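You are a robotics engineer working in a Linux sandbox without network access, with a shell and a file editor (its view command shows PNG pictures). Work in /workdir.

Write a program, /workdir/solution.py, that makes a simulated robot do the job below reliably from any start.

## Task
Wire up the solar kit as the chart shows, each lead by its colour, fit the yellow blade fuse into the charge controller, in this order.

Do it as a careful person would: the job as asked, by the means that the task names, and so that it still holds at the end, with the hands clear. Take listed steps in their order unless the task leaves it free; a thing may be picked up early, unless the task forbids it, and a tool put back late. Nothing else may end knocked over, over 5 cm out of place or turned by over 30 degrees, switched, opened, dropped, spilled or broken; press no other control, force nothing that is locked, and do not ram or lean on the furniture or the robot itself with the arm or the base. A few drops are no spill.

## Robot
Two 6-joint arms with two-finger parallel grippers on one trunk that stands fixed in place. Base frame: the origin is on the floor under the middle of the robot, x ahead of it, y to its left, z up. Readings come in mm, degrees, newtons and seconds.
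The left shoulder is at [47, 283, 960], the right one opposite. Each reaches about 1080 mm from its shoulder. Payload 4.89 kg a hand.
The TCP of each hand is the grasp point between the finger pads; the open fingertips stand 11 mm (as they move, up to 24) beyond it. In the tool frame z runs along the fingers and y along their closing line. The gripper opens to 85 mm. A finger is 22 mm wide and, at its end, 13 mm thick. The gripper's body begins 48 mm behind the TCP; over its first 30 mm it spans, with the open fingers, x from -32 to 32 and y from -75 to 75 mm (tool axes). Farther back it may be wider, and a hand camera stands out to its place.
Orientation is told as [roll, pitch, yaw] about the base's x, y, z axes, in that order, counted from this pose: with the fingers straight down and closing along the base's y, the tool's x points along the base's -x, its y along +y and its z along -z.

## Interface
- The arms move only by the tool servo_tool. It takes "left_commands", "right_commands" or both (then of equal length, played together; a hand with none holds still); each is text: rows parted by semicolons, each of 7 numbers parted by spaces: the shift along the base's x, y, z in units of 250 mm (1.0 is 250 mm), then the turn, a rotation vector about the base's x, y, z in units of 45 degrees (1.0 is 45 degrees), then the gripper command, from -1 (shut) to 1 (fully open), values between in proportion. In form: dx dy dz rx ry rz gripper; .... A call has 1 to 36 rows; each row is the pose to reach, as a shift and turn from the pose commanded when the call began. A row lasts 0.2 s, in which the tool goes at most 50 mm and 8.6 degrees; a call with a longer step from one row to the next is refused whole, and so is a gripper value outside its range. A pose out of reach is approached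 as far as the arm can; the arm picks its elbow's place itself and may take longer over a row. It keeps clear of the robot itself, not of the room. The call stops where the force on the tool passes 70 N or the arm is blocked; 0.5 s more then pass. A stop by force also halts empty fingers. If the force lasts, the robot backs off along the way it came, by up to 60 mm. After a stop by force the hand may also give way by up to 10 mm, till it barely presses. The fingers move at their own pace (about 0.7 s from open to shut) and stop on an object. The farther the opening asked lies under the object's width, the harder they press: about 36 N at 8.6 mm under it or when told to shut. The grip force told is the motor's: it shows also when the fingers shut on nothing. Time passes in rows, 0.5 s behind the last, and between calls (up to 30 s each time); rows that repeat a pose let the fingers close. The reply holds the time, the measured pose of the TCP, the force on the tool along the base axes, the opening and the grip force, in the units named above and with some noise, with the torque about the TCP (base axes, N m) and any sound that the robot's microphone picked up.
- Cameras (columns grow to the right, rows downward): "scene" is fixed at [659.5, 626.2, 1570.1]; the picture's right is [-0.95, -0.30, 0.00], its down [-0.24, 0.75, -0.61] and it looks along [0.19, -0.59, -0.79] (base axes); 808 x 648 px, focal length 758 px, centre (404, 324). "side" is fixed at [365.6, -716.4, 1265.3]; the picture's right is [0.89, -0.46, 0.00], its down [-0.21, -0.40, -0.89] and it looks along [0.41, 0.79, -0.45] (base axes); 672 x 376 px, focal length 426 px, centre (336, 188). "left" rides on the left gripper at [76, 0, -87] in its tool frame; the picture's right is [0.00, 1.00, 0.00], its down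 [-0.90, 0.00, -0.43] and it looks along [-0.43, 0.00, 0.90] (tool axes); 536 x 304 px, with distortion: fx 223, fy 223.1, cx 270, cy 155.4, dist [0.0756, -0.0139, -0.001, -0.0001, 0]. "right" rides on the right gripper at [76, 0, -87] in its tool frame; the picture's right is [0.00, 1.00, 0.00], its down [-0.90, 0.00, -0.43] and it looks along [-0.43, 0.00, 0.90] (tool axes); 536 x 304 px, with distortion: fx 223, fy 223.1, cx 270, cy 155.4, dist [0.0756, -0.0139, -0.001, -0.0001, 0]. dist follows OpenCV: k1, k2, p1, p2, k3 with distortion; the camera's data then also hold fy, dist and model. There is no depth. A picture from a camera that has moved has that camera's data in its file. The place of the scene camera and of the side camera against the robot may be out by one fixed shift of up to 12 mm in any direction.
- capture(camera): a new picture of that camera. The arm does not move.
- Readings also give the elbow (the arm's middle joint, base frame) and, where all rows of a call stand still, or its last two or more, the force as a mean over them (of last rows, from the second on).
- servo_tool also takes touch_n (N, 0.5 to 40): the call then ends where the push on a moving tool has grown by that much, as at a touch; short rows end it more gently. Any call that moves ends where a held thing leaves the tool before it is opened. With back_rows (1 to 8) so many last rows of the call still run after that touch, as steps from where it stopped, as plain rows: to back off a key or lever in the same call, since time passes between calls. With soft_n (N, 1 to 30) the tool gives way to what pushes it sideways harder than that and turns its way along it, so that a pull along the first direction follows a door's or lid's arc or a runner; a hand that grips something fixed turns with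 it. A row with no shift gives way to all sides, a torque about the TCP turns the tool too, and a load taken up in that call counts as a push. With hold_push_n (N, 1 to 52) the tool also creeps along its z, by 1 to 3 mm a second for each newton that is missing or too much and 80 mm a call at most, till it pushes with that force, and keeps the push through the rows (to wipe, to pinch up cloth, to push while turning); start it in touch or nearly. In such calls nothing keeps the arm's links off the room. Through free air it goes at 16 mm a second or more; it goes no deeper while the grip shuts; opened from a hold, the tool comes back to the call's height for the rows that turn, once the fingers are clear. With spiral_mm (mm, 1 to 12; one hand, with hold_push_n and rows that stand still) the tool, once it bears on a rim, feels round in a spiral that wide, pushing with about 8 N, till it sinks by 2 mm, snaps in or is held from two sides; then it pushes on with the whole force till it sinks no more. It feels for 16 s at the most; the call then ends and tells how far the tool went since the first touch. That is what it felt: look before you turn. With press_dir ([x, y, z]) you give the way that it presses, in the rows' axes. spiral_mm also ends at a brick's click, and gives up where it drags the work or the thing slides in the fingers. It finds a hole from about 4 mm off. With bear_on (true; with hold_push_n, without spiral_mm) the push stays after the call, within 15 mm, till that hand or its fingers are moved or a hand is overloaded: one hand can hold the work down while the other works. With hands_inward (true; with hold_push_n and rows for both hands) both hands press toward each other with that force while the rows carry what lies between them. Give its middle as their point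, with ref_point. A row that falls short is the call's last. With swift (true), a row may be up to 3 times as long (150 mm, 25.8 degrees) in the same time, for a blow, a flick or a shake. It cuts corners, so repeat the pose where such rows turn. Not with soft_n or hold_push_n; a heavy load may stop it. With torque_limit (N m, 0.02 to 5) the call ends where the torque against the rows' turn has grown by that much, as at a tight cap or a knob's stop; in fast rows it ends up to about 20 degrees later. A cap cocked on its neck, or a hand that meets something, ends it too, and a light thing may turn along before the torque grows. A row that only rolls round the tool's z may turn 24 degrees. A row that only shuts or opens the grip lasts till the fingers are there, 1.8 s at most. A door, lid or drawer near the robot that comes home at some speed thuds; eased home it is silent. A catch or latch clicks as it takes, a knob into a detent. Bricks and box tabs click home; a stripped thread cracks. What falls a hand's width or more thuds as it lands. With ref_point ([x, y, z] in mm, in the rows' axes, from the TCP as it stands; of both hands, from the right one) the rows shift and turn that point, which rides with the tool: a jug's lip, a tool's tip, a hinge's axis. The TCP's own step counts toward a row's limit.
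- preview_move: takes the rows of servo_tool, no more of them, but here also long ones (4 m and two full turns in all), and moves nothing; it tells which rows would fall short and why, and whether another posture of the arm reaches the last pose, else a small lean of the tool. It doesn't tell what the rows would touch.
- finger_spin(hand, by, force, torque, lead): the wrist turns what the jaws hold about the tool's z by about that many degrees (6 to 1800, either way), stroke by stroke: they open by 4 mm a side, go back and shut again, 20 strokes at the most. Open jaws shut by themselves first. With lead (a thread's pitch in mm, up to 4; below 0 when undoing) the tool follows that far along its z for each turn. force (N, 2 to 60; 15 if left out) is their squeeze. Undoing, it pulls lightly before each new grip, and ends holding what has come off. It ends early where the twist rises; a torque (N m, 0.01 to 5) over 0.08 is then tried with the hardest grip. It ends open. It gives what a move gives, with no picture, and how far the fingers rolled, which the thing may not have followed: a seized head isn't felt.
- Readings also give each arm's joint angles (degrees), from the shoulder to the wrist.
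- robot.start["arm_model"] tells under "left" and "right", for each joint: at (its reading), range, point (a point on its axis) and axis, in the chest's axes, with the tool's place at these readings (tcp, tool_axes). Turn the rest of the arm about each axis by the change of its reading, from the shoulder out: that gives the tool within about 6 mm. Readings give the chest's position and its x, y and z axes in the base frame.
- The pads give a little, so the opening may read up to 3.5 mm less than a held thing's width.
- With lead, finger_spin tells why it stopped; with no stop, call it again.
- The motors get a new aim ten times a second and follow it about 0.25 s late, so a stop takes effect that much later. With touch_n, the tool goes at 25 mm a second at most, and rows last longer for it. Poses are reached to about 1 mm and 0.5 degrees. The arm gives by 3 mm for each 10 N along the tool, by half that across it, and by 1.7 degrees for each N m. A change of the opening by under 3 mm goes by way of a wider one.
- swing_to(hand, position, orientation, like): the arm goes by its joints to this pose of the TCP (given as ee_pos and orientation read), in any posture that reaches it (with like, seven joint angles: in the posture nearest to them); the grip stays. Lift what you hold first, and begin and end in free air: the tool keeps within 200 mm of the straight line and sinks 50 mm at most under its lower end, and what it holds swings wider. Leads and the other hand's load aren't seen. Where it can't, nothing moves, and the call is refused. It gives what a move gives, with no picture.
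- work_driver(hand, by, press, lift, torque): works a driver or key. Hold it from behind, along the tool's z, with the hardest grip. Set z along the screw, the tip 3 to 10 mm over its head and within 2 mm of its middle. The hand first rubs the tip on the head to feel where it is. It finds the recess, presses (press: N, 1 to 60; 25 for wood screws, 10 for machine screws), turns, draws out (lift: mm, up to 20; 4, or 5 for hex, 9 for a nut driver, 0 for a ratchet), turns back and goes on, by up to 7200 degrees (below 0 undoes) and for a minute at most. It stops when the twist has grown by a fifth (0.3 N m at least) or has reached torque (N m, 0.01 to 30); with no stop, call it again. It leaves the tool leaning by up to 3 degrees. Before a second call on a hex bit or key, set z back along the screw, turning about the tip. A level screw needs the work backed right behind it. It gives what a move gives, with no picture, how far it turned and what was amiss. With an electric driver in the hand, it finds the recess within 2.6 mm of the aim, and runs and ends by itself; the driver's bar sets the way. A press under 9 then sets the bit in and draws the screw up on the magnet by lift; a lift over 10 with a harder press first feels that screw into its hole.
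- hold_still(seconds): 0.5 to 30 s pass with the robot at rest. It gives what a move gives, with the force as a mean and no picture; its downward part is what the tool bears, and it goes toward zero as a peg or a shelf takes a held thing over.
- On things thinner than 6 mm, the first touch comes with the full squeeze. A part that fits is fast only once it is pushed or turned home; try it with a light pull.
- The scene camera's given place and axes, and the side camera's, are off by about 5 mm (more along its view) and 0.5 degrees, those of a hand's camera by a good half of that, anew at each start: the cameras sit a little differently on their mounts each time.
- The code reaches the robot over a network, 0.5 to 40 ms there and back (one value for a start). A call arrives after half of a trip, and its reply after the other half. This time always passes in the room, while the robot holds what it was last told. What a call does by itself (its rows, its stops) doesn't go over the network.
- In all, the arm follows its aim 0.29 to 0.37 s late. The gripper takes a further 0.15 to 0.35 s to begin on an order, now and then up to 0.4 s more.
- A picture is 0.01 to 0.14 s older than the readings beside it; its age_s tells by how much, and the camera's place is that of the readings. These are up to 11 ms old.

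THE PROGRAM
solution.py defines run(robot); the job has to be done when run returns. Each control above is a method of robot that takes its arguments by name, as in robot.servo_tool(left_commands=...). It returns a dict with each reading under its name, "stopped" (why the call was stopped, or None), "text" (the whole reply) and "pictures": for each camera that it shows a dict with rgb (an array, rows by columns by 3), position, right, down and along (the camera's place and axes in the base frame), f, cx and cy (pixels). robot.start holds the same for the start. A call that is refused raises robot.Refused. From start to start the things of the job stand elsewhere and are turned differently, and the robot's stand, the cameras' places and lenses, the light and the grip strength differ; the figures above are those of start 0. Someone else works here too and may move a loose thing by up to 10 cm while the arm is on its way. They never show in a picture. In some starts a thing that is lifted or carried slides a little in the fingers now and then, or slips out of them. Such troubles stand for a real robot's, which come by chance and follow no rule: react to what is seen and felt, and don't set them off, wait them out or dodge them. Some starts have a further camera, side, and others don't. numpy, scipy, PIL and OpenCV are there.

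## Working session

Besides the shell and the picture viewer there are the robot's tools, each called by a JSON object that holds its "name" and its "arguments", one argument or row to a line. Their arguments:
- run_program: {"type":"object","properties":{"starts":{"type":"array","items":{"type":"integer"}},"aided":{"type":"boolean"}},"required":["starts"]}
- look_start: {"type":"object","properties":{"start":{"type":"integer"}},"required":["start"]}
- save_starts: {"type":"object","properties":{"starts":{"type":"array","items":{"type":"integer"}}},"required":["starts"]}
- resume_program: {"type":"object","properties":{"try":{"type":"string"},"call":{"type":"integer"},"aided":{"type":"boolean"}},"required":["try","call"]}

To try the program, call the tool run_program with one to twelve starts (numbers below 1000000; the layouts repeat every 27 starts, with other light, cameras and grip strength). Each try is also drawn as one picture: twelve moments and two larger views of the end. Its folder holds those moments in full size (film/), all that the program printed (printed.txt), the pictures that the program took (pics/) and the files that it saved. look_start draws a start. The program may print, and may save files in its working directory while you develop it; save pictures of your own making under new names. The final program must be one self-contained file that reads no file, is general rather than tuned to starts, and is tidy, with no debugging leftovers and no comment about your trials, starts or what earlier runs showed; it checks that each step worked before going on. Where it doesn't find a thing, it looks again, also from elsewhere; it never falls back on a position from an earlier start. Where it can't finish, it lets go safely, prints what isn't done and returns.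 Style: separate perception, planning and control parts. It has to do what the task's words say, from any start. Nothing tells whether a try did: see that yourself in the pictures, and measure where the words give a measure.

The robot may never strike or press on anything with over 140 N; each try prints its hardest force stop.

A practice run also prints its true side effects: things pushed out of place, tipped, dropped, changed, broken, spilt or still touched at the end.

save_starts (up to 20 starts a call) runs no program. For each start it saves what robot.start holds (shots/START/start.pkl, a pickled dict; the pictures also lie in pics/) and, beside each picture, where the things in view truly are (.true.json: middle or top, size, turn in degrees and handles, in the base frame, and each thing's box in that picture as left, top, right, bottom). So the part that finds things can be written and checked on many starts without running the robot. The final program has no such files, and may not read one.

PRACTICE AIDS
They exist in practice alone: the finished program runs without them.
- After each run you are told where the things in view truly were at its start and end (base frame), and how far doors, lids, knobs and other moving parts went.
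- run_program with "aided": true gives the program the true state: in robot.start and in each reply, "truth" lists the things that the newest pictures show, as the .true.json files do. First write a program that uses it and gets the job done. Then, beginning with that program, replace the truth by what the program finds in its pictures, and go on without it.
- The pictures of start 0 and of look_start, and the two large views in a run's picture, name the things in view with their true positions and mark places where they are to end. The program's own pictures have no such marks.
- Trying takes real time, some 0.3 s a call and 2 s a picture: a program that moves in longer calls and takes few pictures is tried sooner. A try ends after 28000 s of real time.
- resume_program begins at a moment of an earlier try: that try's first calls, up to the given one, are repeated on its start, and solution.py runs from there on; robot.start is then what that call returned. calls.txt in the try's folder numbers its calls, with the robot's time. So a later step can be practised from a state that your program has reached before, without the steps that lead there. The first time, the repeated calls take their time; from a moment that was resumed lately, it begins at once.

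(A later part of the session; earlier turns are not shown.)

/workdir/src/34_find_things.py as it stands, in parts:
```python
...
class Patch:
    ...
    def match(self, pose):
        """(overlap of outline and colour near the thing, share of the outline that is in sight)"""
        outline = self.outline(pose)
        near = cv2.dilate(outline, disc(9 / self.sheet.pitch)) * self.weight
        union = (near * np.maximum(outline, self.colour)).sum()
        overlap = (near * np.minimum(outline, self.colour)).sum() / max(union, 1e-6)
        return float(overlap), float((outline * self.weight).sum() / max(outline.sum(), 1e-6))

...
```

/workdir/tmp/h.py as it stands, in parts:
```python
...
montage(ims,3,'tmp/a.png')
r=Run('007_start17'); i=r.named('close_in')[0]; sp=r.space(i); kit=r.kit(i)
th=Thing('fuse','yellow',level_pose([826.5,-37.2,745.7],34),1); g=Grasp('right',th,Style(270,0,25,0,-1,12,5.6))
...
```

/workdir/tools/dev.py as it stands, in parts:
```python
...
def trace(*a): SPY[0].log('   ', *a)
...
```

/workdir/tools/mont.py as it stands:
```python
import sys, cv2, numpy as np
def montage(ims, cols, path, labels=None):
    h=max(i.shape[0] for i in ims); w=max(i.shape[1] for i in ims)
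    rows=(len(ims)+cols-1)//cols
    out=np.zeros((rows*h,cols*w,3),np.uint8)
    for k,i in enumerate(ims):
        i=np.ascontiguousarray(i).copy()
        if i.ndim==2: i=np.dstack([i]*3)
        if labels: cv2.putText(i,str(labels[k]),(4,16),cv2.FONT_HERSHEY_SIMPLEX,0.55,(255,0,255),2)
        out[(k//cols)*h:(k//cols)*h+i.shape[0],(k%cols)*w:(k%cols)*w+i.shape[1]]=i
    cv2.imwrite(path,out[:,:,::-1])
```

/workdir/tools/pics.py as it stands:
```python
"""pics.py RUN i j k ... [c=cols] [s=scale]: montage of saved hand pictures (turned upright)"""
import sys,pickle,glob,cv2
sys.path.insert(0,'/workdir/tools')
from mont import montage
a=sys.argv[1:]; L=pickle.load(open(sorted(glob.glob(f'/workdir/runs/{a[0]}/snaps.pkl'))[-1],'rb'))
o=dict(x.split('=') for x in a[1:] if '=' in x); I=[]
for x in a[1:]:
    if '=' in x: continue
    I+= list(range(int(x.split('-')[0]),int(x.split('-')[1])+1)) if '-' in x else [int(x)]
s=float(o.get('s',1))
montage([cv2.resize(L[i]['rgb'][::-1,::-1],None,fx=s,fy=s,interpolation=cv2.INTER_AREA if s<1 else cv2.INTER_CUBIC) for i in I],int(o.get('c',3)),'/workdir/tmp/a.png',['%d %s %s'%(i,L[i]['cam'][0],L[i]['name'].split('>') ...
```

```bash
cd /workdir && grep -v '^#' runs/008_start15/trace.txt | cut -c1-200 | sed 's/np.float64//g; s/array//g' | sed -n 4,75p
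```

```text
    sight [('yellow fuse', ([843.8, -38.2, 744.3]), -87, 0.93, (1.34))]
    plan yellow fuse ('21', 'right', (90, 0, 25, 0, -1, 12, 5.6), (([909.5,  58.2, 810. ]), -40))
    refit [843.8 -38.1 744.7] [0.  0.1 0.4] h-86 dh1 pitch-5 m0.93
    sight [('yellow fuse', ([909.9,  59. , 810. ]), 136, 0.86, (1.16))]
    sight [('blue plug', ([766.4,  43.7, 746.8]), -57, 0.89, (1.37)), ('blue plug', ([803.6,  66.9, 746.8]), -57, 0.86, (1.24))]
    plan blue plug ('0', 'right', (0, 0, 25, 0, -2, 14, 1.5), None)
    refit [766.6  43.3 746.3] [ 0.1 -0.4 -0.5] h-58 dh-1 pitch2 m0.83
    held [-1.8  0.  -0.4] [-0. -0.  0.] m0.87
    touch at [-5.  -0.4  0.9]
    spiral to [ 4.6 -1.   2.2]
    sight [('blue plug', ([747.4,  67.2, 746.8]), 29, 0.91, (1.45))]
    plan blue plug ('0', 'left', (0, 0, 25, 0, -2, 14, 1.5), None)
    refit [747.5  67.1 746.1] [ 0.1 -0.1 -0.7] h29 dh0 pitch-1 m0.83
    held [-0.8  0.  -1.1] [-0.  -0.5  0. ] m0.80
    touch at [-7.1 -0.6  0.1]
    spiral to [ 4.2 -1.   1.7]
    sight [('red plug', ([ 769. , -145.3,  746.8]), 81, 0.89, (1.41)), ('red plug', ([ 812.6, -152.1,  746.8]), 81, 0.87, (1.25))]
    plan red plug ('0', 'right', (0, 0, 25, 0, -2, 14, 1.5), None)
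    refit [ 768.9 -145.3  746.5] [-0.1 -0.  -0.3] h81 dh-0 pitch-1 m0.87
    held [-0.3  0.   0.8] [ 0.  -2.3 -0. ] m0.85
    touch at [-8.7 -0.7 -0.3]
    spiral to [ 2.  -1.3  1.8]
    sight [('red plug', ([ 819.7, -138.4,  746.8]), 2, 0.89, (1.3))]
    plan red plug ('0', 'right', (0, 0, 25, 0, -2, 14, 1.5), None)
    refit [ 820.  -138.4  745.8] [ 0.3  0.  -1. ] h2 dh0 pitch-1 m0.86
    held [-0.2  0.   0.2] [ 0.  -0.4 -0. ] m0.80
    touch at [-6.7 -0.4 -1.5]
    spiral to [ 1.8 -0.4 -0.6]
    sight [('yellow fuse', ([660.2, -87.1, 744.3]), 36, 0.68, (1.23))]
    sight [('yellow fuse', ([656.4, -84.3, 744.3]), 6, 0.73, (0.92))]
    sight [('yellow fuse', ([660.6, -84.9, 744.3]), -146, 0.72, (0.74))]
    sight []
    sight []
    sight []
    sight []
    sight []
    sight []
    sight []
    sight []
    sight []
    sight []
    SETBACK no yellow plug was found
    sight [('white plug', ([663.2,  67.8, 746.8]), -54, 0.79, (1.24)), ('white plug', ([637.1,  79.5, 746.8]), -47, 0.78, (1.35))]
    plan white plug ('24', 'left', (90, -12, 25, 0, -4, 12, 6.2), (([679.9, 129.3, 746.8]), 0))
    refit [636.2  80.  750.3] [-0.8  0.4  3.4] h-47 dh-0 pitch2 m0.78
    SETBACK the fingers shut to 0.0 mm on the white plug
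    sight [('white plug', ([646.1,  76. , 746.8]), -35, 0.79, (1.35))]
    sight [('white plug', ([646.3,  76.2, 746.8]), -33, 0.75, (0.97)), ('white plug', ([662.3,  70.9, 746.8]), -15, 0.66, (0.95))]
    plan white plug ('17', 'left', (0, 12, 35, 10, -8, 14, 1.5), None)
    refit [643.3  75.8 757.8] [-2.7 -0.2 11. ] h-38 dh-3 pitch20 m0.77
    SETBACK the fingers shut to 0.0 mm on the white plug
    sight [('white plug', ([645.9,  75.8, 746.8]), -34, 0.78, (1.35))]
    sight [('white plug', ([646.5,  76. , 746.8]), -33, 0.76, (0.96)), ('white plug', ([662.8,  71.4, 746.8]), -14, 0.65, (0.94))]
    plan white plug ('19', 'left', (0, 24, 35, 10, -8, 14, 1.5), None)
    refit [643.9  75.3 756. ] [-1.9 -0.5  9.1] h-36 dh-2 pitch14 m0.74
    SETBACK the fingers shut to 0.0 mm on the white plug
    sight [('white plug', ([645.6,  76.2, 746.8]), -34, 0.79, (1.36))]
    sight [('white plug', ([646.4,  76.2, 746.8]), -33, 0.76, (0.97)), ('white plug', ([666.1,  70.8, 746.8]), -28, 0.65, (0.94))]
    plan white plug ('16', 'right', (0, 12, 35, 10, -8, 14, 1.5), None)
    refit [643.1  75.8 757.3] [-2.4 -0.4 10.5] h-37 dh-2 pitch18 m0.78
    SETBACK the fingers shut to 0.1 mm on the white plug
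    sight [('white plug', ([672.9,  67.1, 746.8]), -54, 0.8, (1.26)), ('white plug', ([645.9,  75.8, 746.8]), -35, 0.8, (1.36))]
    plan white plug ('20', 'right', (0, 24, 35, 10, -8, 14, 1.5), None)
    refit [643.9  75.1 756.4] [-2.  -0.7  9.5] h-37 dh-3 pitch17 m0.74
    SETBACK the fingers shut to 0.1 mm on the white plug
    sight [('white plug', ([645.7,  75.9, 746.8]), -35, 0.79, (1.36))]
    sight [('white plug', ([646.5,  76. , 746.8]), -33, 0.75, (0.97)), ('white plug', ([662.4,  71.2, 746.8]), -15, 0.65, (0.95))]
    plan white plug ('20', 'left', (0, 0, 25, 20, -8, 7, 1.5), None)
    refit [642.4  75.7 762.2] [-3.2 -0.1 15.3] h-35 dh-1 pitch20 m0.76
    SETBACK the fingers shut to 0.0 mm on the white plug
    sight [('white plug', ([645.5,  76.1, 746.8]), -34, 0.79, (1.35))]
    sight [('white plug', ([646.5,  76.1, 746.8]), -33, 0.76, (0.97)), ('white plug', ([666.3,  70.4, 746.8]), -28, 0.65, (0.94))]
```

View /workdir/runs/008_start15/film.png

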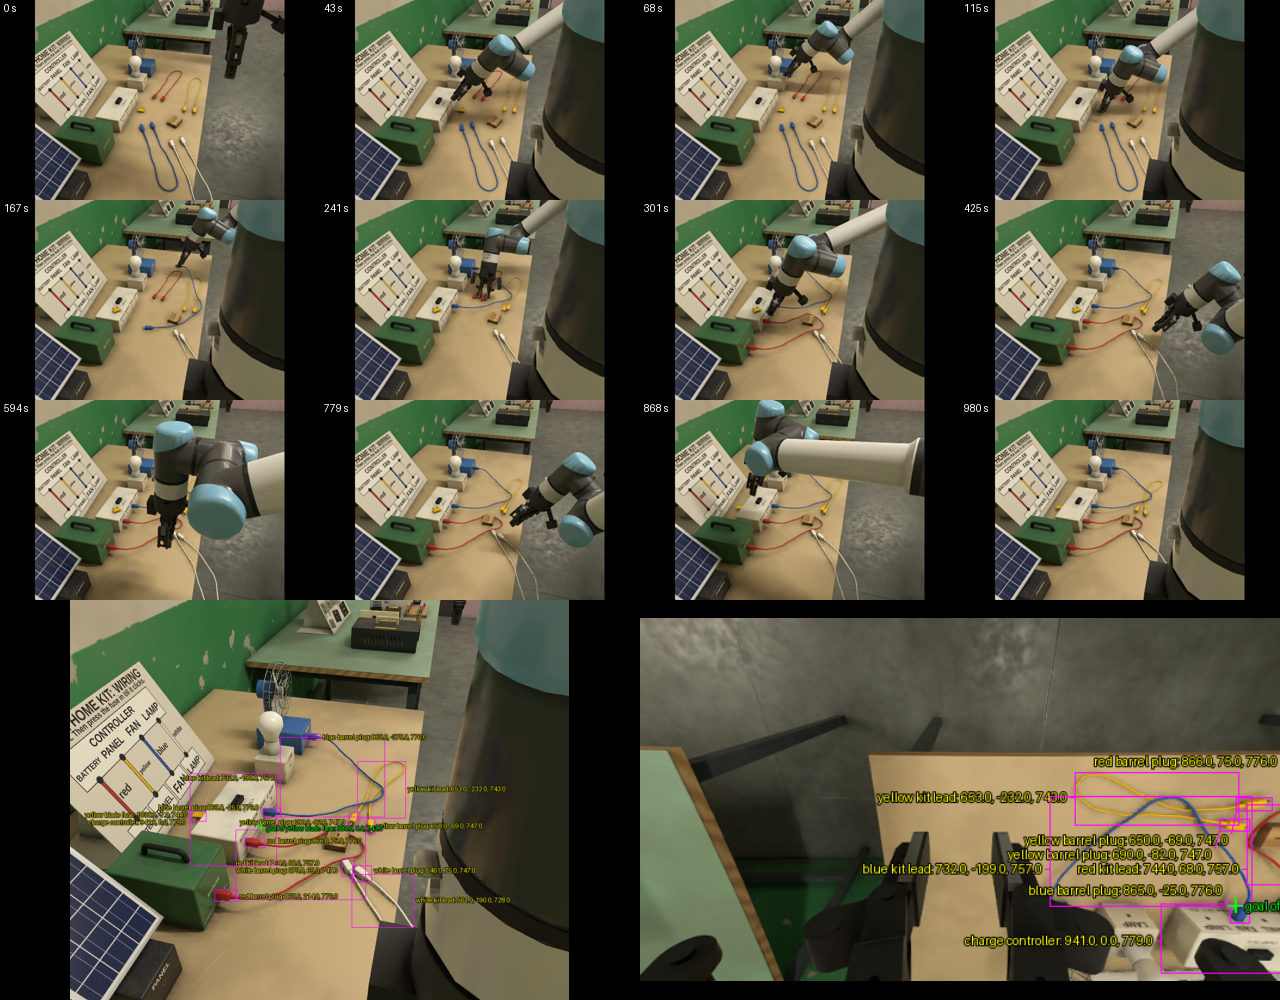

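```bash
cd /workdir && grep -n 'pic ' runs/008_start15/trace.txt | awk '{print $3, $4, $5}' | sed -n 22,123p | awk '{printf "%s %s %s; ", $1, substr($2,1,1), $3}' | sed 's/find>view/fv/g; s/close_in/ci/g' | fold -w 200; grep -v '^#' runs/008_start15/trace.txt | cut -c1-200 | sed 's/np.float64//g; s/array//g' | tail -32 | grep -v 'sight \[\]'
```

```text
21 r take_stock>view; 22 r stow_fuse>fv; 23 r stow_fuse>ci; 24 l stow_fuse>fv; 25 l fv; 26 r ci; 27 r plug_in>look_at_hold; 28 l fv; 29 l ci; 30 l plug_in>look_at_hold; 31 r fv; 32 r ci; 33 r plug_in>
look_at_hold; 34 r fv; 35 r ci; 36 r plug_in>look_at_hold; 37 r fv; 38 r fv; 39 r fv; 40 r fv; 41 r fv; 42 l fv; 43 l fv; 44 l fv; 45 r fv; 46 r fv; 47 l fv; 48 l fv; 49 r fv; 50 l fv; 51 l ci; 52 l f
v; 53 l fv; 54 l ci; 55 l fv; 56 l fv; 57 l ci; 58 l fv; 59 l fv; 60 r ci; 61 l fv; 62 r ci; 63 l fv; 64 l fv; 65 l ci; 66 l fv; 67 l fv; 68 l ci; 69 l fv; 70 l fv; 71 r fv; 72 l fv; 73 r fv; 74 l fv;
 75 l fv; 76 r fv; 77 r fv; 78 l fv; 79 l fv; 80 r fv; 81 l fv; 82 l fv; 83 l ci; 84 l fv; 85 l fv; 86 l ci; 87 l fv; 88 r ci; 89 l fv; 90 r ci; 91 l fv; 92 l fv; 93 l ci; 94 l fv; 95 l fv; 96 l ci; 9
7 l fv; 98 l fv; 99 l ci; 100 l fit_fuse>fv; 101 l fit_fuse>ci; 102 l fit_fuse>fit_fuse>look_at_hold; 103 l fit_fuse>fv; 104 l fit_fuse>fv; 105 l fit_fuse>fv; 106 l fit_fuse>fv; 107 r fit_fuse>ci; 108
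 r fit_fuse>fv; 109 r fit_fuse>fv; 110 r fit_fuse>fv; 111 r fit_fuse>fv; 112 r fit_fuse>fv; 113 l fit_fuse>fv; 114 l fit_fuse>fv; 115 l fit_fuse>fv; 116 r fit_fuse>fv; 117 r fit_fuse>fv; 118 l fit_fus
e>fv; 119 l fit_fuse>fv; 120 r fit_fuse>fv; 121 l view; 122 r view;     SETBACK the fingers shut to 0.2 mm on the white plug
    sight [('white plug', ([645.7,  75.9, 746.8]), -35, 0.79, (1.35))]
    sight [('white plug', ([646.2,  76.2, 746.8]), -33, 0.76, (0.96)), ('white plug', ([665.8,  70.4, 746.8]), -28, 0.64, (0.94))]
    plan white plug ('21', 'left', (0, 0, 25, 20, -2, 7, 1.5), None)
    refit [642.5  75.6 762.6] [-3.3 -0.3 15.7] h-35 dh-1 pitch21 m0.76
    SETBACK the fingers shut to 0.0 mm on the white plug
    sight [('yellow fuse', ([909.8,  58.7, 810. ]), -46, 0.87, (1.16))]
    plan yellow fuse ('7', 'left', (180, 0, -48, 0, -4, 12, 0.8), None)
    refit [909.6  57.1 809. ] [-0.2 -1.6 -1. ] h-43 dh3 pitch-19 m0.89
    held [ 0.3  0.  -0.5] [  0.  -24.4  -0. ] m0.87
    SETBACK the fuse sits too badly in the fingers
    sight [('yellow plug', ([653.2, -78.7, 746.8]), 80, 0.78, (0.95)), ('yellow fuse', ([658.6, -87.2, 744.3]), 29, 0.72, (0.92))]
    plan yellow fuse ('51', 'right', (270, -12, 38, 0, -1, 12, 5.6), (([908.9, -57.8, 810. ]), 40))
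    refit [658.9 -85.2 747.1] [0.3 2.  2.8] h50 dh21 pitch-31 m0.74
    SETBACK the fingers shut to 14.3 mm on the yellow fuse
    sight [('yellow plug', ([650.2, -68.7, 746.8]), 103, 0.88, (1.36)), ('yellow plug', ([690.1, -82.1, 746.8]), 80, 0.88, (1.21))]
    sight [('yellow plug', ([650.3, -70.3, 746.8]), 102, 0.89, (0.96)), ('yellow plug', ([689.8, -83.6, 746.8]), 80, 0.87, (0.86))]
    sight [('yellow plug', ([690.4, -82.1, 746.8]), 81, 0.88, (0.7)), ('yellow plug', ([650.6, -68.8, 746.8]), 103, 0.88, (0.71))]
    SETBACK no yellow fuse was found
```

```bash
cd /workdir && python3 tools/pics.py 008_start15 37 50 53 54 101 102 c=2 s=1.3
```

```text
(no output)
```

View /workdir/tmp/a.png

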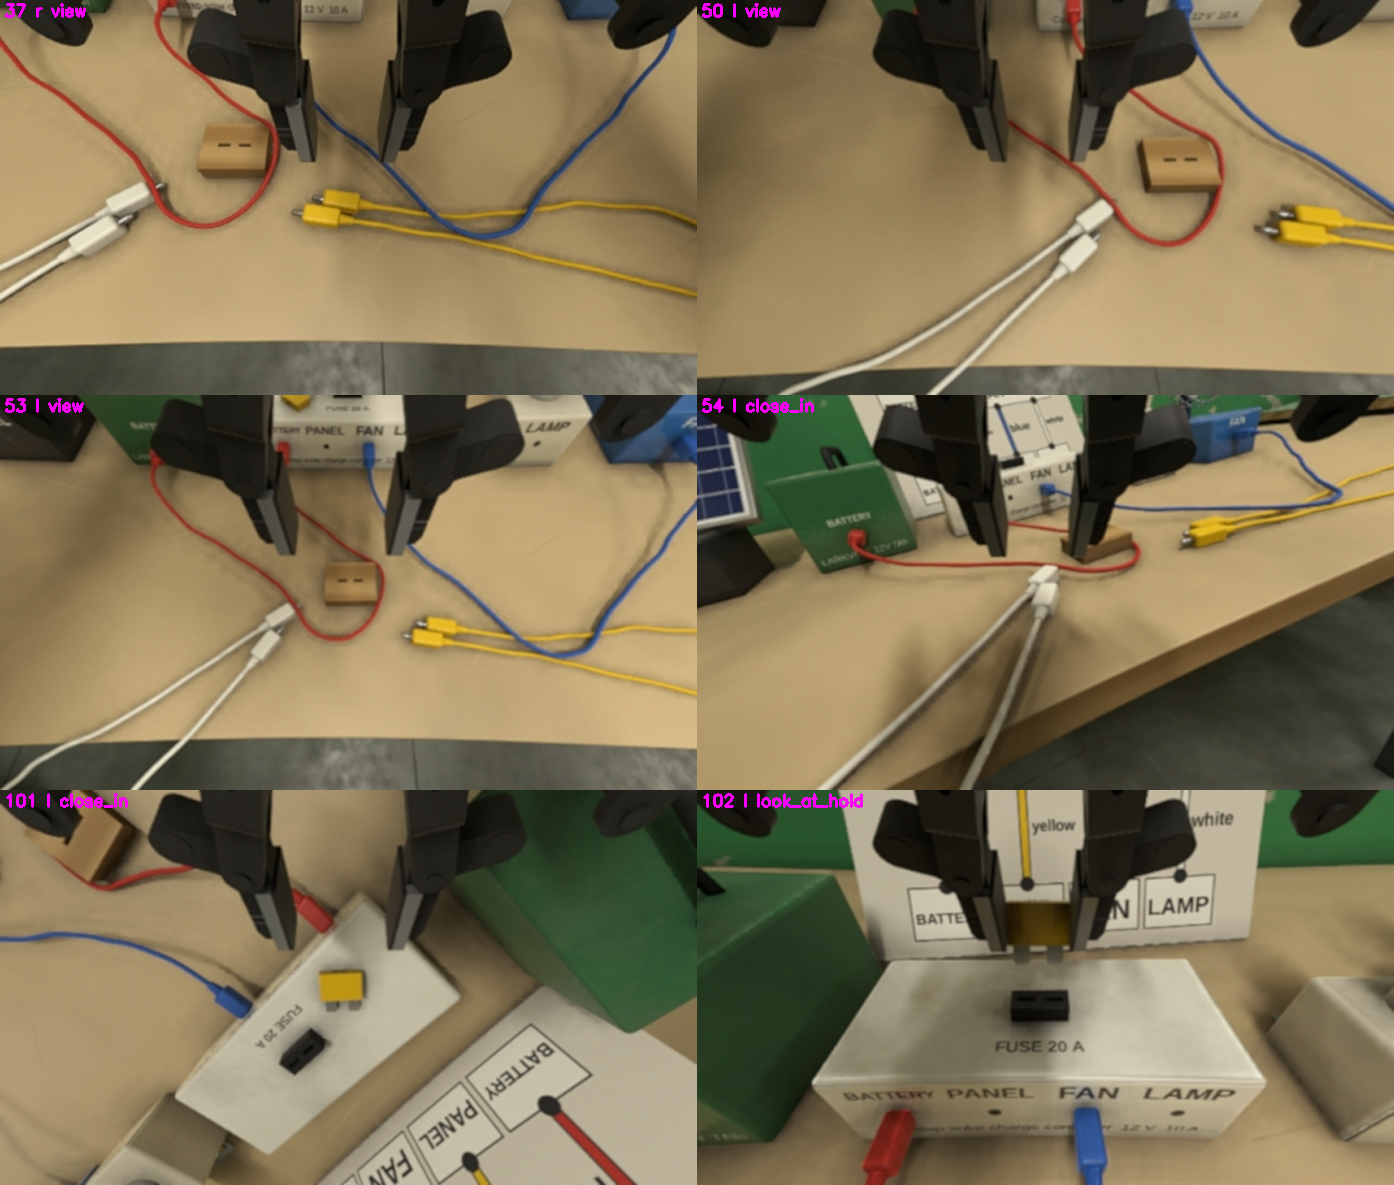

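```bash
cd /workdir && cat > tools/tr.py <<'E'
"""tr.py RUN [from] [to] [all]: compact trace"""
import sys,re,glob
f=sorted(glob.glob(f'/workdir/runs/{sys.argv[1]}/trace.txt'))[-1]
a=int(sys.argv[2]) if len(sys.argv)>2 else 0; b=int(sys.argv[3]) if len(sys.argv)>3 else 9999; al=len(sys.argv)>4
n=0; pic=None; t=0
for l in open(f):
    m=re.match(r'#(\d+) (pic (\d+)|t([\d.]+))',l)
    if m:
        n=int(m[1]); pic=m[3] or pic; t=m[4] or t
    if not a<=n<=b: continue
    l=re.sub(r'np\.float64|array|[()\'\n]','',l); l=re.sub(r'\s+',' ',l).replace('[ ','[').replace(' ]',']').replace('; the commanded pose is now the measured one','')
    if m and (al or 'stopped' in l and 'touch' not in l): print(l[:230])
    elif not m and l.strip()!='sight []': print(f'{n}/p{pic}',l.strip()[:200])
E
python3 tools/tr.py 008_start13 62 | grep -v sight | head -90
```

```text
65/p25 plan blue plug 15, left, 0, 0, 15, 0, 0, 14, 1.5, [729.5, 232.2, 747.1], -21
67/p26 refit [761.1 257.4 747.] [-0.1 0.1 -0.1] h-121 dh-0 pitch-0 m0.85
#75 t159.9 set_down>probe L [723.3, 234.4, 769.5] [0, -15, -21] F [0.7, -0.1, 0.5] o 14.1 g28 {stopped: "stopped in row 8 left hand: the force on the tool changed by as much as was asked; the commanded pose now lies on the rows li
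80/p27 plan blue plug 9, right, 0, 0, 5, 10, -2, 14, 1.5, None
83/p28 refit [730.9 229.7 745.9] [-0.3 -0.1 -1.3] h-68 dh1 pitch-3 m0.83
90/p29 held [1.1 0. 3.2] [-0. -14.2 -0.] m0.84
90/p29 SETBACK the blue plug sits too badly in the fingers
#93 t199.1 _recover>set_down>probe R [741.5, -274.6, 775.0] [0, 7, 0] F [0.0, -0.7, 0.5] o 14.6 g28 {stopped: "stopped in row 9 right hand: the force on the tool changed by as much as was asked; the commanded pose now lies on the 
100/p31 plan blue plug 0, right, 0, 0, 25, 0, -2, 14, 1.5, None
102/p32 refit [736.2 -267. 747.9] [-0.8 0. 0.8] h-74 dh0 pitch-5 m0.84
109/p33 held [-1.7 0. -0.6] [0. -14.6 -0.] m0.79
#113 t239.0 plug_in>_push_home>probe R [847.8, -275.7, 795.9] [0, -15, 0] F [-0.2, 0.3, -0.8] o 14.0 g28 {stopped: "stopped in row 9 right hand: the force on the tool changed by as much as was asked; the commanded pose now lies on
113/p33 touch at [-7.4 0. -1.7]
114/p33 spiral to [2.2 0.3 9.3]
115/p33 press to [5.9 0.7 9.8]
118/p34 held [0.1 0. 9.7] [0. -3.3 -0.] m0.83
#122 t264.2 plug_in>_push_home>probe R [852.1, -277.3, 807.4] [0, -12, 0] F [-1.2, 0.3, -0.3] o 14.0 g28 {stopped: "stopped in row 11 right hand: the force on the tool changed by as much as was asked; the commanded pose now lies o
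122/p34 touch at [-2.6 -1.6 -0.2]
123/p34 spiral to [6. -0.1 1.]
124/p34 press to [10.1 0.2 1.9]
125/p34 SETBACK the blue plug would not go into its socket
130/p36 plan blue plug 2, right, 0, 0, 15, 0, -2, 14, 1.5, None
132/p37 refit [737.4 186.4 747.8] [-0.2 0.6 0.7] h38 dh-0 pitch-3 m0.86
139/p38 held [1.5 0. -0.] [-0. -26.6 -0.] m0.85
139/p38 SETBACK the blue plug sits too badly in the fingers
#142 t314.6 _recover>set_down>probe R [742.7, -276.4, 773.7] [0, 9, -1] F [-0.1, -0.1, 0.1] o 14.2 g28 {stopped: "stopped in row 7 right hand: the force on the tool changed by as much as was asked; the commanded pose now lies on t
147/p39 plan blue plug 3, right, 0, -12, 25, 0, -2, 14, 1.5, None
149/p40 refit [737.4 -287.8 748.1] [-0.6 0.4 0.9] h-80 dh-0 pitch-6 m0.81
156/p41 held [12.3 0. 8.8] [0. -15.1 -0.] m0.66
156/p41 SETBACK the blue plug sits too badly in the fingers
159/p42 plan blue plug 20, right, 0, 0, -15, 0, 13, 14, 1.5, [705.5, -281.2, 747.1], 0
161/p43 refit [754.7 -281. 752.] [-2.3 0.1 4.9] h-75 dh-2 pitch-2 m0.75
#169 t371.5 set_down>probe R [723.9, -281.8, 772.6] [0, 14, 0] F [-0.2, 0.0, 0.7] o 14.8 g28 {stopped: "stopped in row 7 right hand: the force on the tool changed by as much as was asked; the commanded pose now lies on the rows li
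174/p44 plan blue plug 0, right, 0, 0, 25, 0, -2, 14, 1.5, None
176/p45 refit [706. -278.1 748.] [-0.5 0.3 0.9] h-78 dh0 pitch-3 m0.81
183/p46 held [13.6 0. 0.1] [-0. -7.3 0.] m0.67
183/p46 SETBACK the blue plug sits too badly in the fingers
190/p47 plan red plug 4, left, 0, 0, 25, -10, -2, 14, 1.5, None
193/p48 refit [779. -45.9 747.2] [-0.2 0.1 0.1] h89 dh0 pitch0 m0.86
200/p49 held [0.1 0. 0.] [0. 9.6 0.] m0.87
#204 t444.4 plug_in>_push_home>probe L [839.5, 313.5, 798.7] [0, -34, 0] F [-1.4, 0.3, -0.7] o 14.3 g28 {stopped: "stopped in row 8 left hand: the force on the tool changed by as much as was asked; the commanded pose now lies on t
204/p49 touch at [-9.6 -0.9 0.3]
205/p49 spiral to [3.8 0.3 2.4]
209/p50 plan red plug 0, right, 0, 0, 25, 0, -2, 14, 1.5, None
211/p51 refit [855.3 -32.7 745.9] [0.8 0. -1.2] h18 dh-1 pitch0 m0.87
218/p52 held [-0.4 0. 0.4] [0. 0.2 0.] m0.81
#222 t488.2 plug_in>_push_home>probe R [847.4, 170.5, 795.8] [13, -24, -6] F [3.6, 2.2, -2.1] o 14.0 g28 {stopped: "stopped in row 9 right hand: the force on the tool changed by as much as was asked; the commanded pose now lies on
222/p52 touch at [-5.1 0.6 -0.7]
223/p52 spiral to [1.7 0.9 -0.]
227/p53 plan yellow plug 29, left, 0, -12, 35, -20, -2, 7, 1.5, None
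230/p54 refit [662.3 -61.6 747.1] [0.2 -0.1 -0.1] h52 dh-1 pitch-3 m0.77
236/p55 held [-0.3 0. 0.5] [0. 1.7 -0.] m0.76
#240 t543.1 plug_in>_push_home>probe L [837.9, 484.4, 801.9] [0, -40, 0] F [-0.3, -0.2, -0.1] o 14.3 g28 {stopped: "stopped in row 9 left hand: the force on the tool changed by as much as was asked; the commanded pose now lies on 
240/p55 touch at [-8.4 0.2 0.6]
241/p55 spiral to [5.4 -0.7 5.3]
245/p56 plan yellow plug 30, left, 270, 0, 25, 0, -7, 12, 4.8, [729.9, 33.5, 747.1], 0
248/p57 refit [638.1 -17.2 747.9] [-0.1 -0.5 0.8] h-70 dh1 pitch-2 m0.82
#256 t600.8 set_down>probe L [729.5, 50.9, 772.4] [2, -25, -91] F [0.6, 0.8, 0.3] o 28.2 g28 {stopped: "stopped in row 9 left hand: the force on the tool changed by as much as was asked; the commanded pose now lies on the rows lin
261/p58 plan yellow plug 28, left, 270, 0, 38, 0, -7, 12, 2.0, [779.9, 29.2, 747.1], 0
263/p59 refit [723.8 29. 748.] [-0.1 -0. 0.9] h-47 dh0 pitch1 m0.81
#271 t647.6 set_down>probe L [779.4, 50.8, 768.8] [0, -38, -90] F [-0.3, 0.1, 0.1] o 28.0 g28 {stopped: "stopped in row 9 left hand: the force on the tool changed by as much as was asked; the commanded pose now lies on the rows li
276/p60 plan yellow plug 0, left, 0, 0, 25, 0, -2, 14, 1.5, None
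278/p61 refit [779.4 27.1 746.1] [0.5 -0.2 -1.] h-18 dh0 pitch0 m0.82
285/p62 held [2.9 0. 2.6] [-0. 28.4 -0.] m0.78
#289 t682.1 plug_in>_push_home>probe L [838.3, 123.9, 791.3] [0, -53, 0] F [-0.8, -0.5, 1.1] o 14.0 g28 {stopped: "stopped in row 9 left hand: the force on the tool changed by as much as was asked; the commanded pose now lies on t
289/p62 touch at [-5.7 -0.4 -1.]
290/p62 spiral to [-5.3 -3. 4.]
293/p63 held [-4.3 0. -2.8] [0. -19.8 0.] m0.82
#297 t712.3 plug_in>_push_home>probe L [842.4, 124.8, 791.6] [0, -33, 0] F [-0.2, -0.3, -4.7] o 14.0 g28 {stopped: "stopped in row 9 left hand: the force on the tool changed by as much as was asked; the commanded pose now lies on 
297/p63 touch at [-6.5 0.5 -2.2]
298/p63 spiral to [2.2 0.5 -1.4]
327/p76 plan white plug 53, left, 270, 12, 38, 0, -7, 12, 2.0, [654.8, 59.7, 747.1], 0
329/p77 refit [690.6 111.8 751.2] [-3. 2. 4.1] h-78 dh-1 pitch3 m0.59
#332 t802.0 pick>probe L [715.6, 121.3, 780.4] [0, -38, -156] F [-0.8, -0.4, 0.4] o 40.0 g0 {stopped: "stopped in row 8 left hand: the force on the tool changed by as much as was asked; the commanded pose now lies on the rows line
332/p77 touch short 8.8
333/p77 SETBACK the fingers met something above the white plug
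362/p91 plan white plug 81, left, 0, 20, -30, -20, 0, 7, 1.5, [654.8, 61.9, 747.1], 0
364/p92 refit [695.8 109.6 750.1] [-1.4 -2.4 3.] h-40 dh4 pitch-2 m0.66
#367 t896.6 pick>probe L [710.9, 114.3, 778.8] [-23, 28, -31] F [1.0, -0.8, 0.9] o 21.0 g0 {stopped: "stopped in row 11 left hand: the force on the tool changed by as much as was asked; the commanded pose now lies on the rows line
367/p92 touch short 1.3
371/p92 SETBACK the fingers shut to 0.0 mm on the white plug
400/p106 plan white plug 13, left, 0, 12, 35, 10, -8, 14, 1.5, None
402/p107 refit [699.8 102.4 747.3] [-0.1 -0. 0.2] h-66 dh-1 pitch3 m0.72
408/p107 SETBACK the fingers shut to 28.1 mm on the white plug
437/p121 plan white plug 14, right, 0, 12, 35, 10, -8, 14, 1.5, None
440/p122 refit [702.4 105.4 746.9] [-0.2 -0.1 -0.2] h-60 dh1 pitch-0 m0.71
447/p123 held [-2.9 0. -1.8] [0. 8.8 0.] m0.00
451/p123 touch at [2. 0.7 0.5]
452/p123 spiral to [17. 1.5 3.2]
459/p125 plan white plug 3, left, 0, -12, 25, 0, -2, 14, 1.5, None
```

```bash
cd /workdir && python3 tools/pics.py 008_start13 29 33 34 35 38 41 46 62 63 c=3 s=0.9; python3 tools/tr.py 008_start13 113 126 all | cut -c1-170
```

```text
#113 t239.0 plug_in>_push_home>probe R [847.8, -275.7, 795.9] [0, -15, 0] F [-0.2, 0.3, -0.8] o 14.0 g28 {stopped: "stopped in row 9 right hand: the force on the tool cha
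113/p33 touch at [-7.4 0. -1.7]
#114 t249.0 plug_in>_push_home>press R [857.4, -275.4, 806.9] [0, -6, 0] F [-2.7, 0.2, 0.1] o 14.0 g28 {stopped: stopped in row 5 right hand: it sank and bears again, or 
114/p33 spiral to [2.2 0.3 9.3]
#115 t251.3 plug_in>_push_home>press R [861.1, -275.0, 807.4] [0, -4, 0] F [-28.4, -1.3, 5.8] o 14.0 g28 
115/p33 press to [5.9 0.7 9.8]
#116 t253.8 plug_in>move R [802.7, -275.7, 816.5] [0, -16, 0] F [-0.6, 1.0, 0.3] o 14.0 g28 
#117 t256.1 plug_in>carry>travel R [738.1, -275.5, 826.4] [0, -16, 0] F [-0.7, -0.1, 0.0] o 14.0 g28 
#118 pic 34 right plug_in>look_at_hold
118/p34 held [0.1 0. 9.7] [0. -3.3 -0.] m0.83
#119 t258.6 plug_in>move R [843.4, -274.8, 806.6] [0, -14, 0] F [-0.4, -0.3, 0.1] o 14.0 g28 
#120 t260.1 plug_in>settle>move R [843.4, -274.9, 806.7] [0, -14, 0] F [0.0, 0.7, -0.3] o 14.0 g28 
#121 t261.5 plug_in>settle>move R [836.1, -277.0, 807.4] [0, -12, 0] F [-0.4, 0.6, 0.0] o 14.0 g27 
#122 t264.2 plug_in>_push_home>probe R [852.1, -277.3, 807.4] [0, -12, 0] F [-1.2, 0.3, -0.3] o 14.0 g28 {stopped: "stopped in row 11 right hand: the force on the tool ch
122/p34 touch at [-2.6 -1.6 -0.2]
#123 t271.6 plug_in>_push_home>press R [860.7, -275.8, 808.6] [1, -3, 0] F [-0.7, -1.1, 0.3] o 14.0 g28 {stopped: stopped in row 5 right hand: it sank and bears again, or
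123/p34 spiral to [6. -0.1 1.]
#124 t273.9 plug_in>_push_home>press R [864.8, -275.5, 809.5] [1, -1, 0] F [-27.3, -2.0, 6.5] o 14.0 g28 
124/p34 press to [10.1 0.2 1.9]
#125 t276.6 plug_in>move R [803.8, -276.1, 826.0] [0, -13, 0] F [-0.3, -1.1, 0.0] o 14.0 g28 
125/p34 SETBACK the blue plug would not go into its socket
#126 t278.8 _recover>grip R [803.8, -276.1, 826.0] [0, -13, 0] F [-0.2, -0.3, 0.0] o 27.9 g0 
```

View /workdir/tmp/a.png

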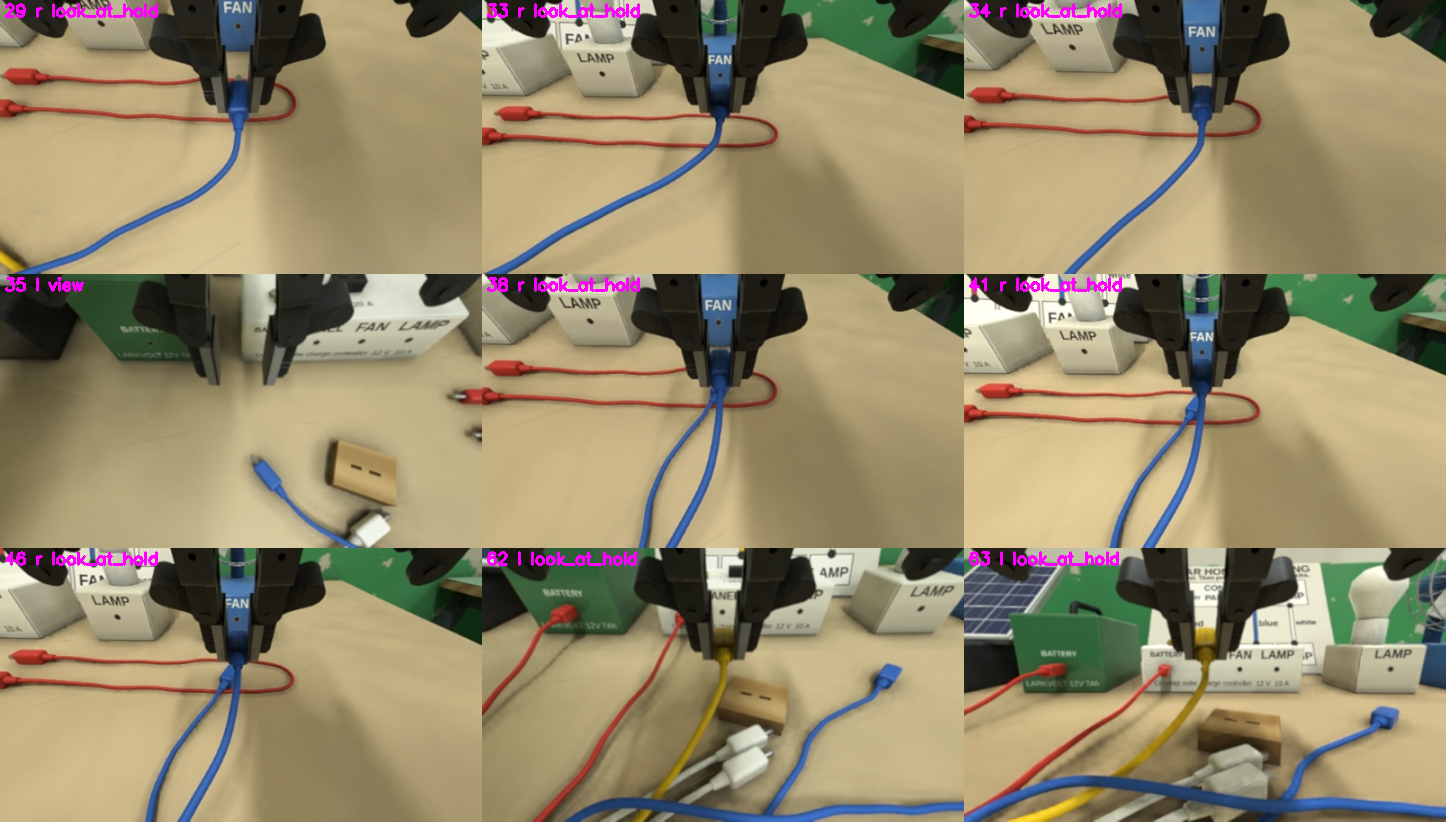

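```bash
cd /workdir && sed -i "s/if m and (al or 'stopped' in l and 'touch' not in l): print(l\[:230\])/if m and (al or 'stopped' in l and 'as was asked' not in l and 'press' not in l): print(re.sub(r'\{stopped: .?stopped in row \\\\d+ \\\\w+ hand:','!',l)[:190])/" tools/tr.py && python3 tools/tr.py 008_start17 62 | grep -v sight | cut -c1-120 | head -100
```

```text
71/p27 plan blue plug 6, right, 0, 0, 15, 10, -2, 14, 1.5, None
74/p28 refit [752.8 132.6 746.6] [0.2 -0.1 -0.3] h-82 dh1 pitch-4 m0.85
81/p29 held [-1.5 0. 2.5] [0. 0.7 -0.] m0.90
85/p29 touch at [-5.8 -0.1 0.3]
86/p29 spiral to [5.3 -0.1 -0.4]
92/p31 plan blue plug 25, left, 0, 0, 15, 10, 13, 14, 1.5, [804. , -82.1, 746.9], 0
94/p32 refit [844.4 43. 746.6] [0.4 0.2 -0.3] h-4 dh1 pitch-0 m0.81
108/p33 plan blue plug 23, right, 0, 12, 25, 20, -8, 7, 1.5, None
110/p34 refit [805.5 -78.1 746.7] [0. 0.2 -0.2] h1 dh0 pitch-0 m0.86
116/p34 SETBACK the fingers shut to 0.0 mm on the blue plug
118/p35 plan blue plug 25, right, 90, -12, 25, 0, -4, 12, 6.2, [803.8, -173.8, 746.9], 0
120/p36 refit [807.5 -73.6 747.] [-0.5 0.2 0.1] h4 dh0 pitch-1 m0.88
#125 t284.4 pick>move R [803.9, -93.0, 782.6] [0, -25, 82] F [0.0, 0.2, 0.0] o 0.1 g34 ! the held thing left the tool, s
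125/p36 SETBACK the right hand was stopped: stopped in row 4 right hand: the held thing left the tool
128/p37 plan blue plug 22, right, 270, 0, 25, 0, -1, 12, 7.6, [803.8, -168.1, 746.9], 0
130/p38 refit [794.1 -68.2 748.3] [-0.6 -0.1 1.4] h6 dh0 pitch3 m0.87
142/p39 plan blue plug 18, right, 0, 0, 15, 0, 13, 14, 1.5, [803.7, -220.9, 746.9], 0
144/p40 refit [805.1 -170.9 746.5] [0.1 0.1 -0.4] h-12 dh0 pitch1 m0.87
156/p41 plan blue plug 0, right, 0, 0, 25, 0, -2, 14, 1.5, None
158/p42 refit [808.2 -216.6 746.9] [-0.1 -0.2 -0.] h-25 dh1 pitch-7 m0.82
164/p43 held [-2.7 0. -0.9] [-0. -5.6 -0.] m0.80
168/p43 touch at [-5.5 0.5 -0.]
169/p43 spiral to [3.8 -0.1 3.1]
173/p44 plan red plug 26, right, 90, -12, 25, 0, -4, 12, 6.2, [778.6, -233.1, 746.9], 0
175/p45 refit [723.6 -108.1 746.9] [-0.2 -0.2 0.] h64 dh0 pitch-1 m0.88
#179 t413.6 pick>grip R [735.7, -116.5, 775.7] [0, -25, 142] F [0.1, -0.1, 1.8] o 0.0 g33 ! the held thing left the tool
181/p45 SETBACK the fingers shut to 0.0 mm on the red plug
183/p46 plan red plug 27, right, 90, -12, 38, 0, -1, 12, 6.3, [803.7, -217.2, 746.9], 0
185/p47 refit [715.1 -117.1 746.9] [-0. -0.1 -0.] h62 dh-0 pitch-1 m0.89
190/p47 SETBACK the red plug slipped out of the fingers
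193/p48 plan red plug 15, right, 0, -12, 35, -10, -8, 14, 1.5, None
195/p49 refit [733.5 -124.7 746.8] [0.2 0. -0.2] h65 dh-0 pitch1 m0.87
202/p50 held [0.6 0. 1.3] [-0. 6.7 0.] m0.75
206/p50 touch at [-9.3 0. -0.4]
207/p50 spiral to [1.9 -1.9 2.3]
211/p51 plan red plug 21, right, 90, 0, 25, 0, -1, 12, 7.6, [804. , -70.4, 746.9], 0
213/p52 refit [774.8 -119.9 747.] [0.3 0.4 0.1] h20 dh0 pitch-1 m0.77
226/p53 plan red plug 24, right, 270, 12, 25, 0, -1, 12, 7.6, [753.8, -151.1, 746.9], 0
228/p54 refit [803.3 -76.5 746.8] [-0.3 -0.2 -0.1] h3 dh-0 pitch-1 m0.73
234/p54 SETBACK the fingers shut to 2.1 mm on the red plug
236/p55 plan red plug 18, right, 0, 0, 15, 0, 13, 14, 1.5, [803.8, -153.4, 746.9], 0
238/p56 refit [809.5 -78.2 745.8] [0.7 0.2 -1.1] h4 dh-0 pitch-0 m0.83
251/p57 plan red plug 0, right, 0, 0, 25, 0, -2, 14, 1.5, None
253/p58 refit [804.3 -152.1 745.6] [0.4 -0.1 -1.3] h-9 dh-0 pitch-0 m0.87
259/p59 held [-1.2 0. 0.7] [0. 1. 0.] m0.84
263/p59 touch at [-6. 0.2 -1.6]
264/p59 spiral to [3. 0.1 -1.1]
268/p60 plan yellow plug 27, left, 0, 0, 15, -10, 13, 14, 1.5, [729.4, 75.9, 746.9], 0
271/p61 refit [652.9 27.2 743.9] [0.6 1.1 -3.] h68 dh1 pitch12 m0.77
276/p61 SETBACK there is no clear way for the hand
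279/p62 plan yellow plug 23, right, 0, 0, 15, -10, 13, 14, 1.5, [729.4, 80.1, 746.9], 0
282/p63 refit [652.2 30.6 744.7] [0.5 0.4 -2.2] h65 dh0 pitch4 m0.76
295/p64 plan yellow plug 41, right, 0, 20, 30, 20, 0, 7, 1.5, [779. , -96.4, 746.9], 0
298/p65 refit [715.3 4.2 747.1] [0.1 0.5 0.2] h59 dh1 pitch1 m0.78
303/p65 SETBACK the fingers shut to 2.5 mm on the yellow plug
306/p66 plan yellow plug 44, right, 90, -12, 25, 0, -7, 12, 4.8, [754. , -95.2, 746.9], 0
309/p67 refit [713.5 5.4 747.6] [-0.1 0.6 0.7] h62 dh1 pitch1 m0.74
315/p67 SETBACK the fingers shut to 0.0 mm on the yellow plug
320/p69 plan yellow plug 34, left, 270, 0, 38, 0, -1, 12, 6.3, [779. , -75.2, 746.9], 0
322/p70 refit [702.6 0.5 748.3] [0.1 0.6 1.4] h60 dh0 pitch2 m0.70
335/p71 plan yellow plug 26, left, 0, -20, 30, 0, 13, 14, 1.5, [704.5, 119.5, 746.9], 0
337/p72 refit [744.4 44.1 746.2] [0.3 -0.3 -0.7] h11 dh0 pitch0 m0.79
340/p72 touch short 3.3
355/p74 plan yellow plug 3, left, 0, 0, 25, 0, -8, 14, 1.5, None
357/p75 refit [701.8 125.5 747.4] [0.8 0.4 0.5] h22 dh0 pitch-15 m0.80
364/p76 held [-0. 0. 0.1] [-0. -6.2 -0.] m0.68
368/p76 touch at [-6.6 -0.2 -1.3]
369/p76 spiral to [0.1 -0.7 1.6]
370/p76 press to [0.9 -0.9 2.5]
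373/p77 held [-0.2 0. 0.1] [0. 0.5 0.] m0.61
377/p77 touch at [-7.4 0.1 -0.7]
378/p77 spiral to [0.5 -0.4 2.2]
379/p77 press to [1.9 -0.4 3.3]
380/p77 SETBACK the yellow plug would not go into its socket
416/p91 plan white plug 31, right, 0, -24, 35, -20, -2, 7, 1.5, None
418/p92 refit [616.1 -719.3 747.1] [3.2 18.6 0.2] h70 dh-37 pitch-28 m0.00
418/p92 SETBACK the white plug is no longer where it was
422/p94 plan white plug 0, left, 0, 0, 25, 0, -2, 14, 1.5, None
424/p95 refit [651.6 203.8 748.3] [-0.7 0.2 1.4] h118 dh-0 pitch-2 m0.84
431/p96 held [-0.4 0. -0.2] [0. -0.2 -0.] m0.48
435/p96 touch at [-6. -0.5 -0.2]
436/p96 spiral to [1.7 -0.9 2.2]
440/p97 plan white plug None
474/p111 plan white plug 39, right, 0, -20, 30, 0, 13, 7, 1.5, [652.7, -633.7, 746.9], 0
476/p112 refit [614. -648.6 837.9] [0.5 110. 91.] h26 dh101 pitch15 m0.79
482/p112 SETBACK the fingers shut to 0.0 mm on the white plug
486/p114 plan white plug None
520/p128 plan white plug 7, right, 0, -12, 25, 0, -2, 14, 1.5, None
522/p129 refit [610.9 -743.3 742.1] [-3.9 -6.3 -4.8] h91 dh-12 pitch-44 m0.54
522/p129 SETBACK the white plug is no longer where it was
526/p131 plan white plug None
560/p145 plan white plug 28, right, 0, -12, 35, -10, -2, 14, 1.5, None
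562/p146 refit [608.3 -727. 726.] [-4.8 11.3 -20.9] h105 dh0 pitch-39 m0.28
562/p146 SETBACK the white plug is no longer where it was
566/p148 plan white plug None
576/p151 plan yellow plug 9, left, 0, -12, 15, 0, -2, 14, 1.5, None
578/p152 refit [706.6 197.1 747.4] [0.2 0.1 0.5] h26 dh-1 pitch-5 m0.92
585/p153 held [-4.3 0. -2.5] [-0. -5.9 0.] m0.65
589/p153 touch at [-12.3 -0.1 -0.8]
590/p153 spiral to [-1.1 -0.8 4.8]
```

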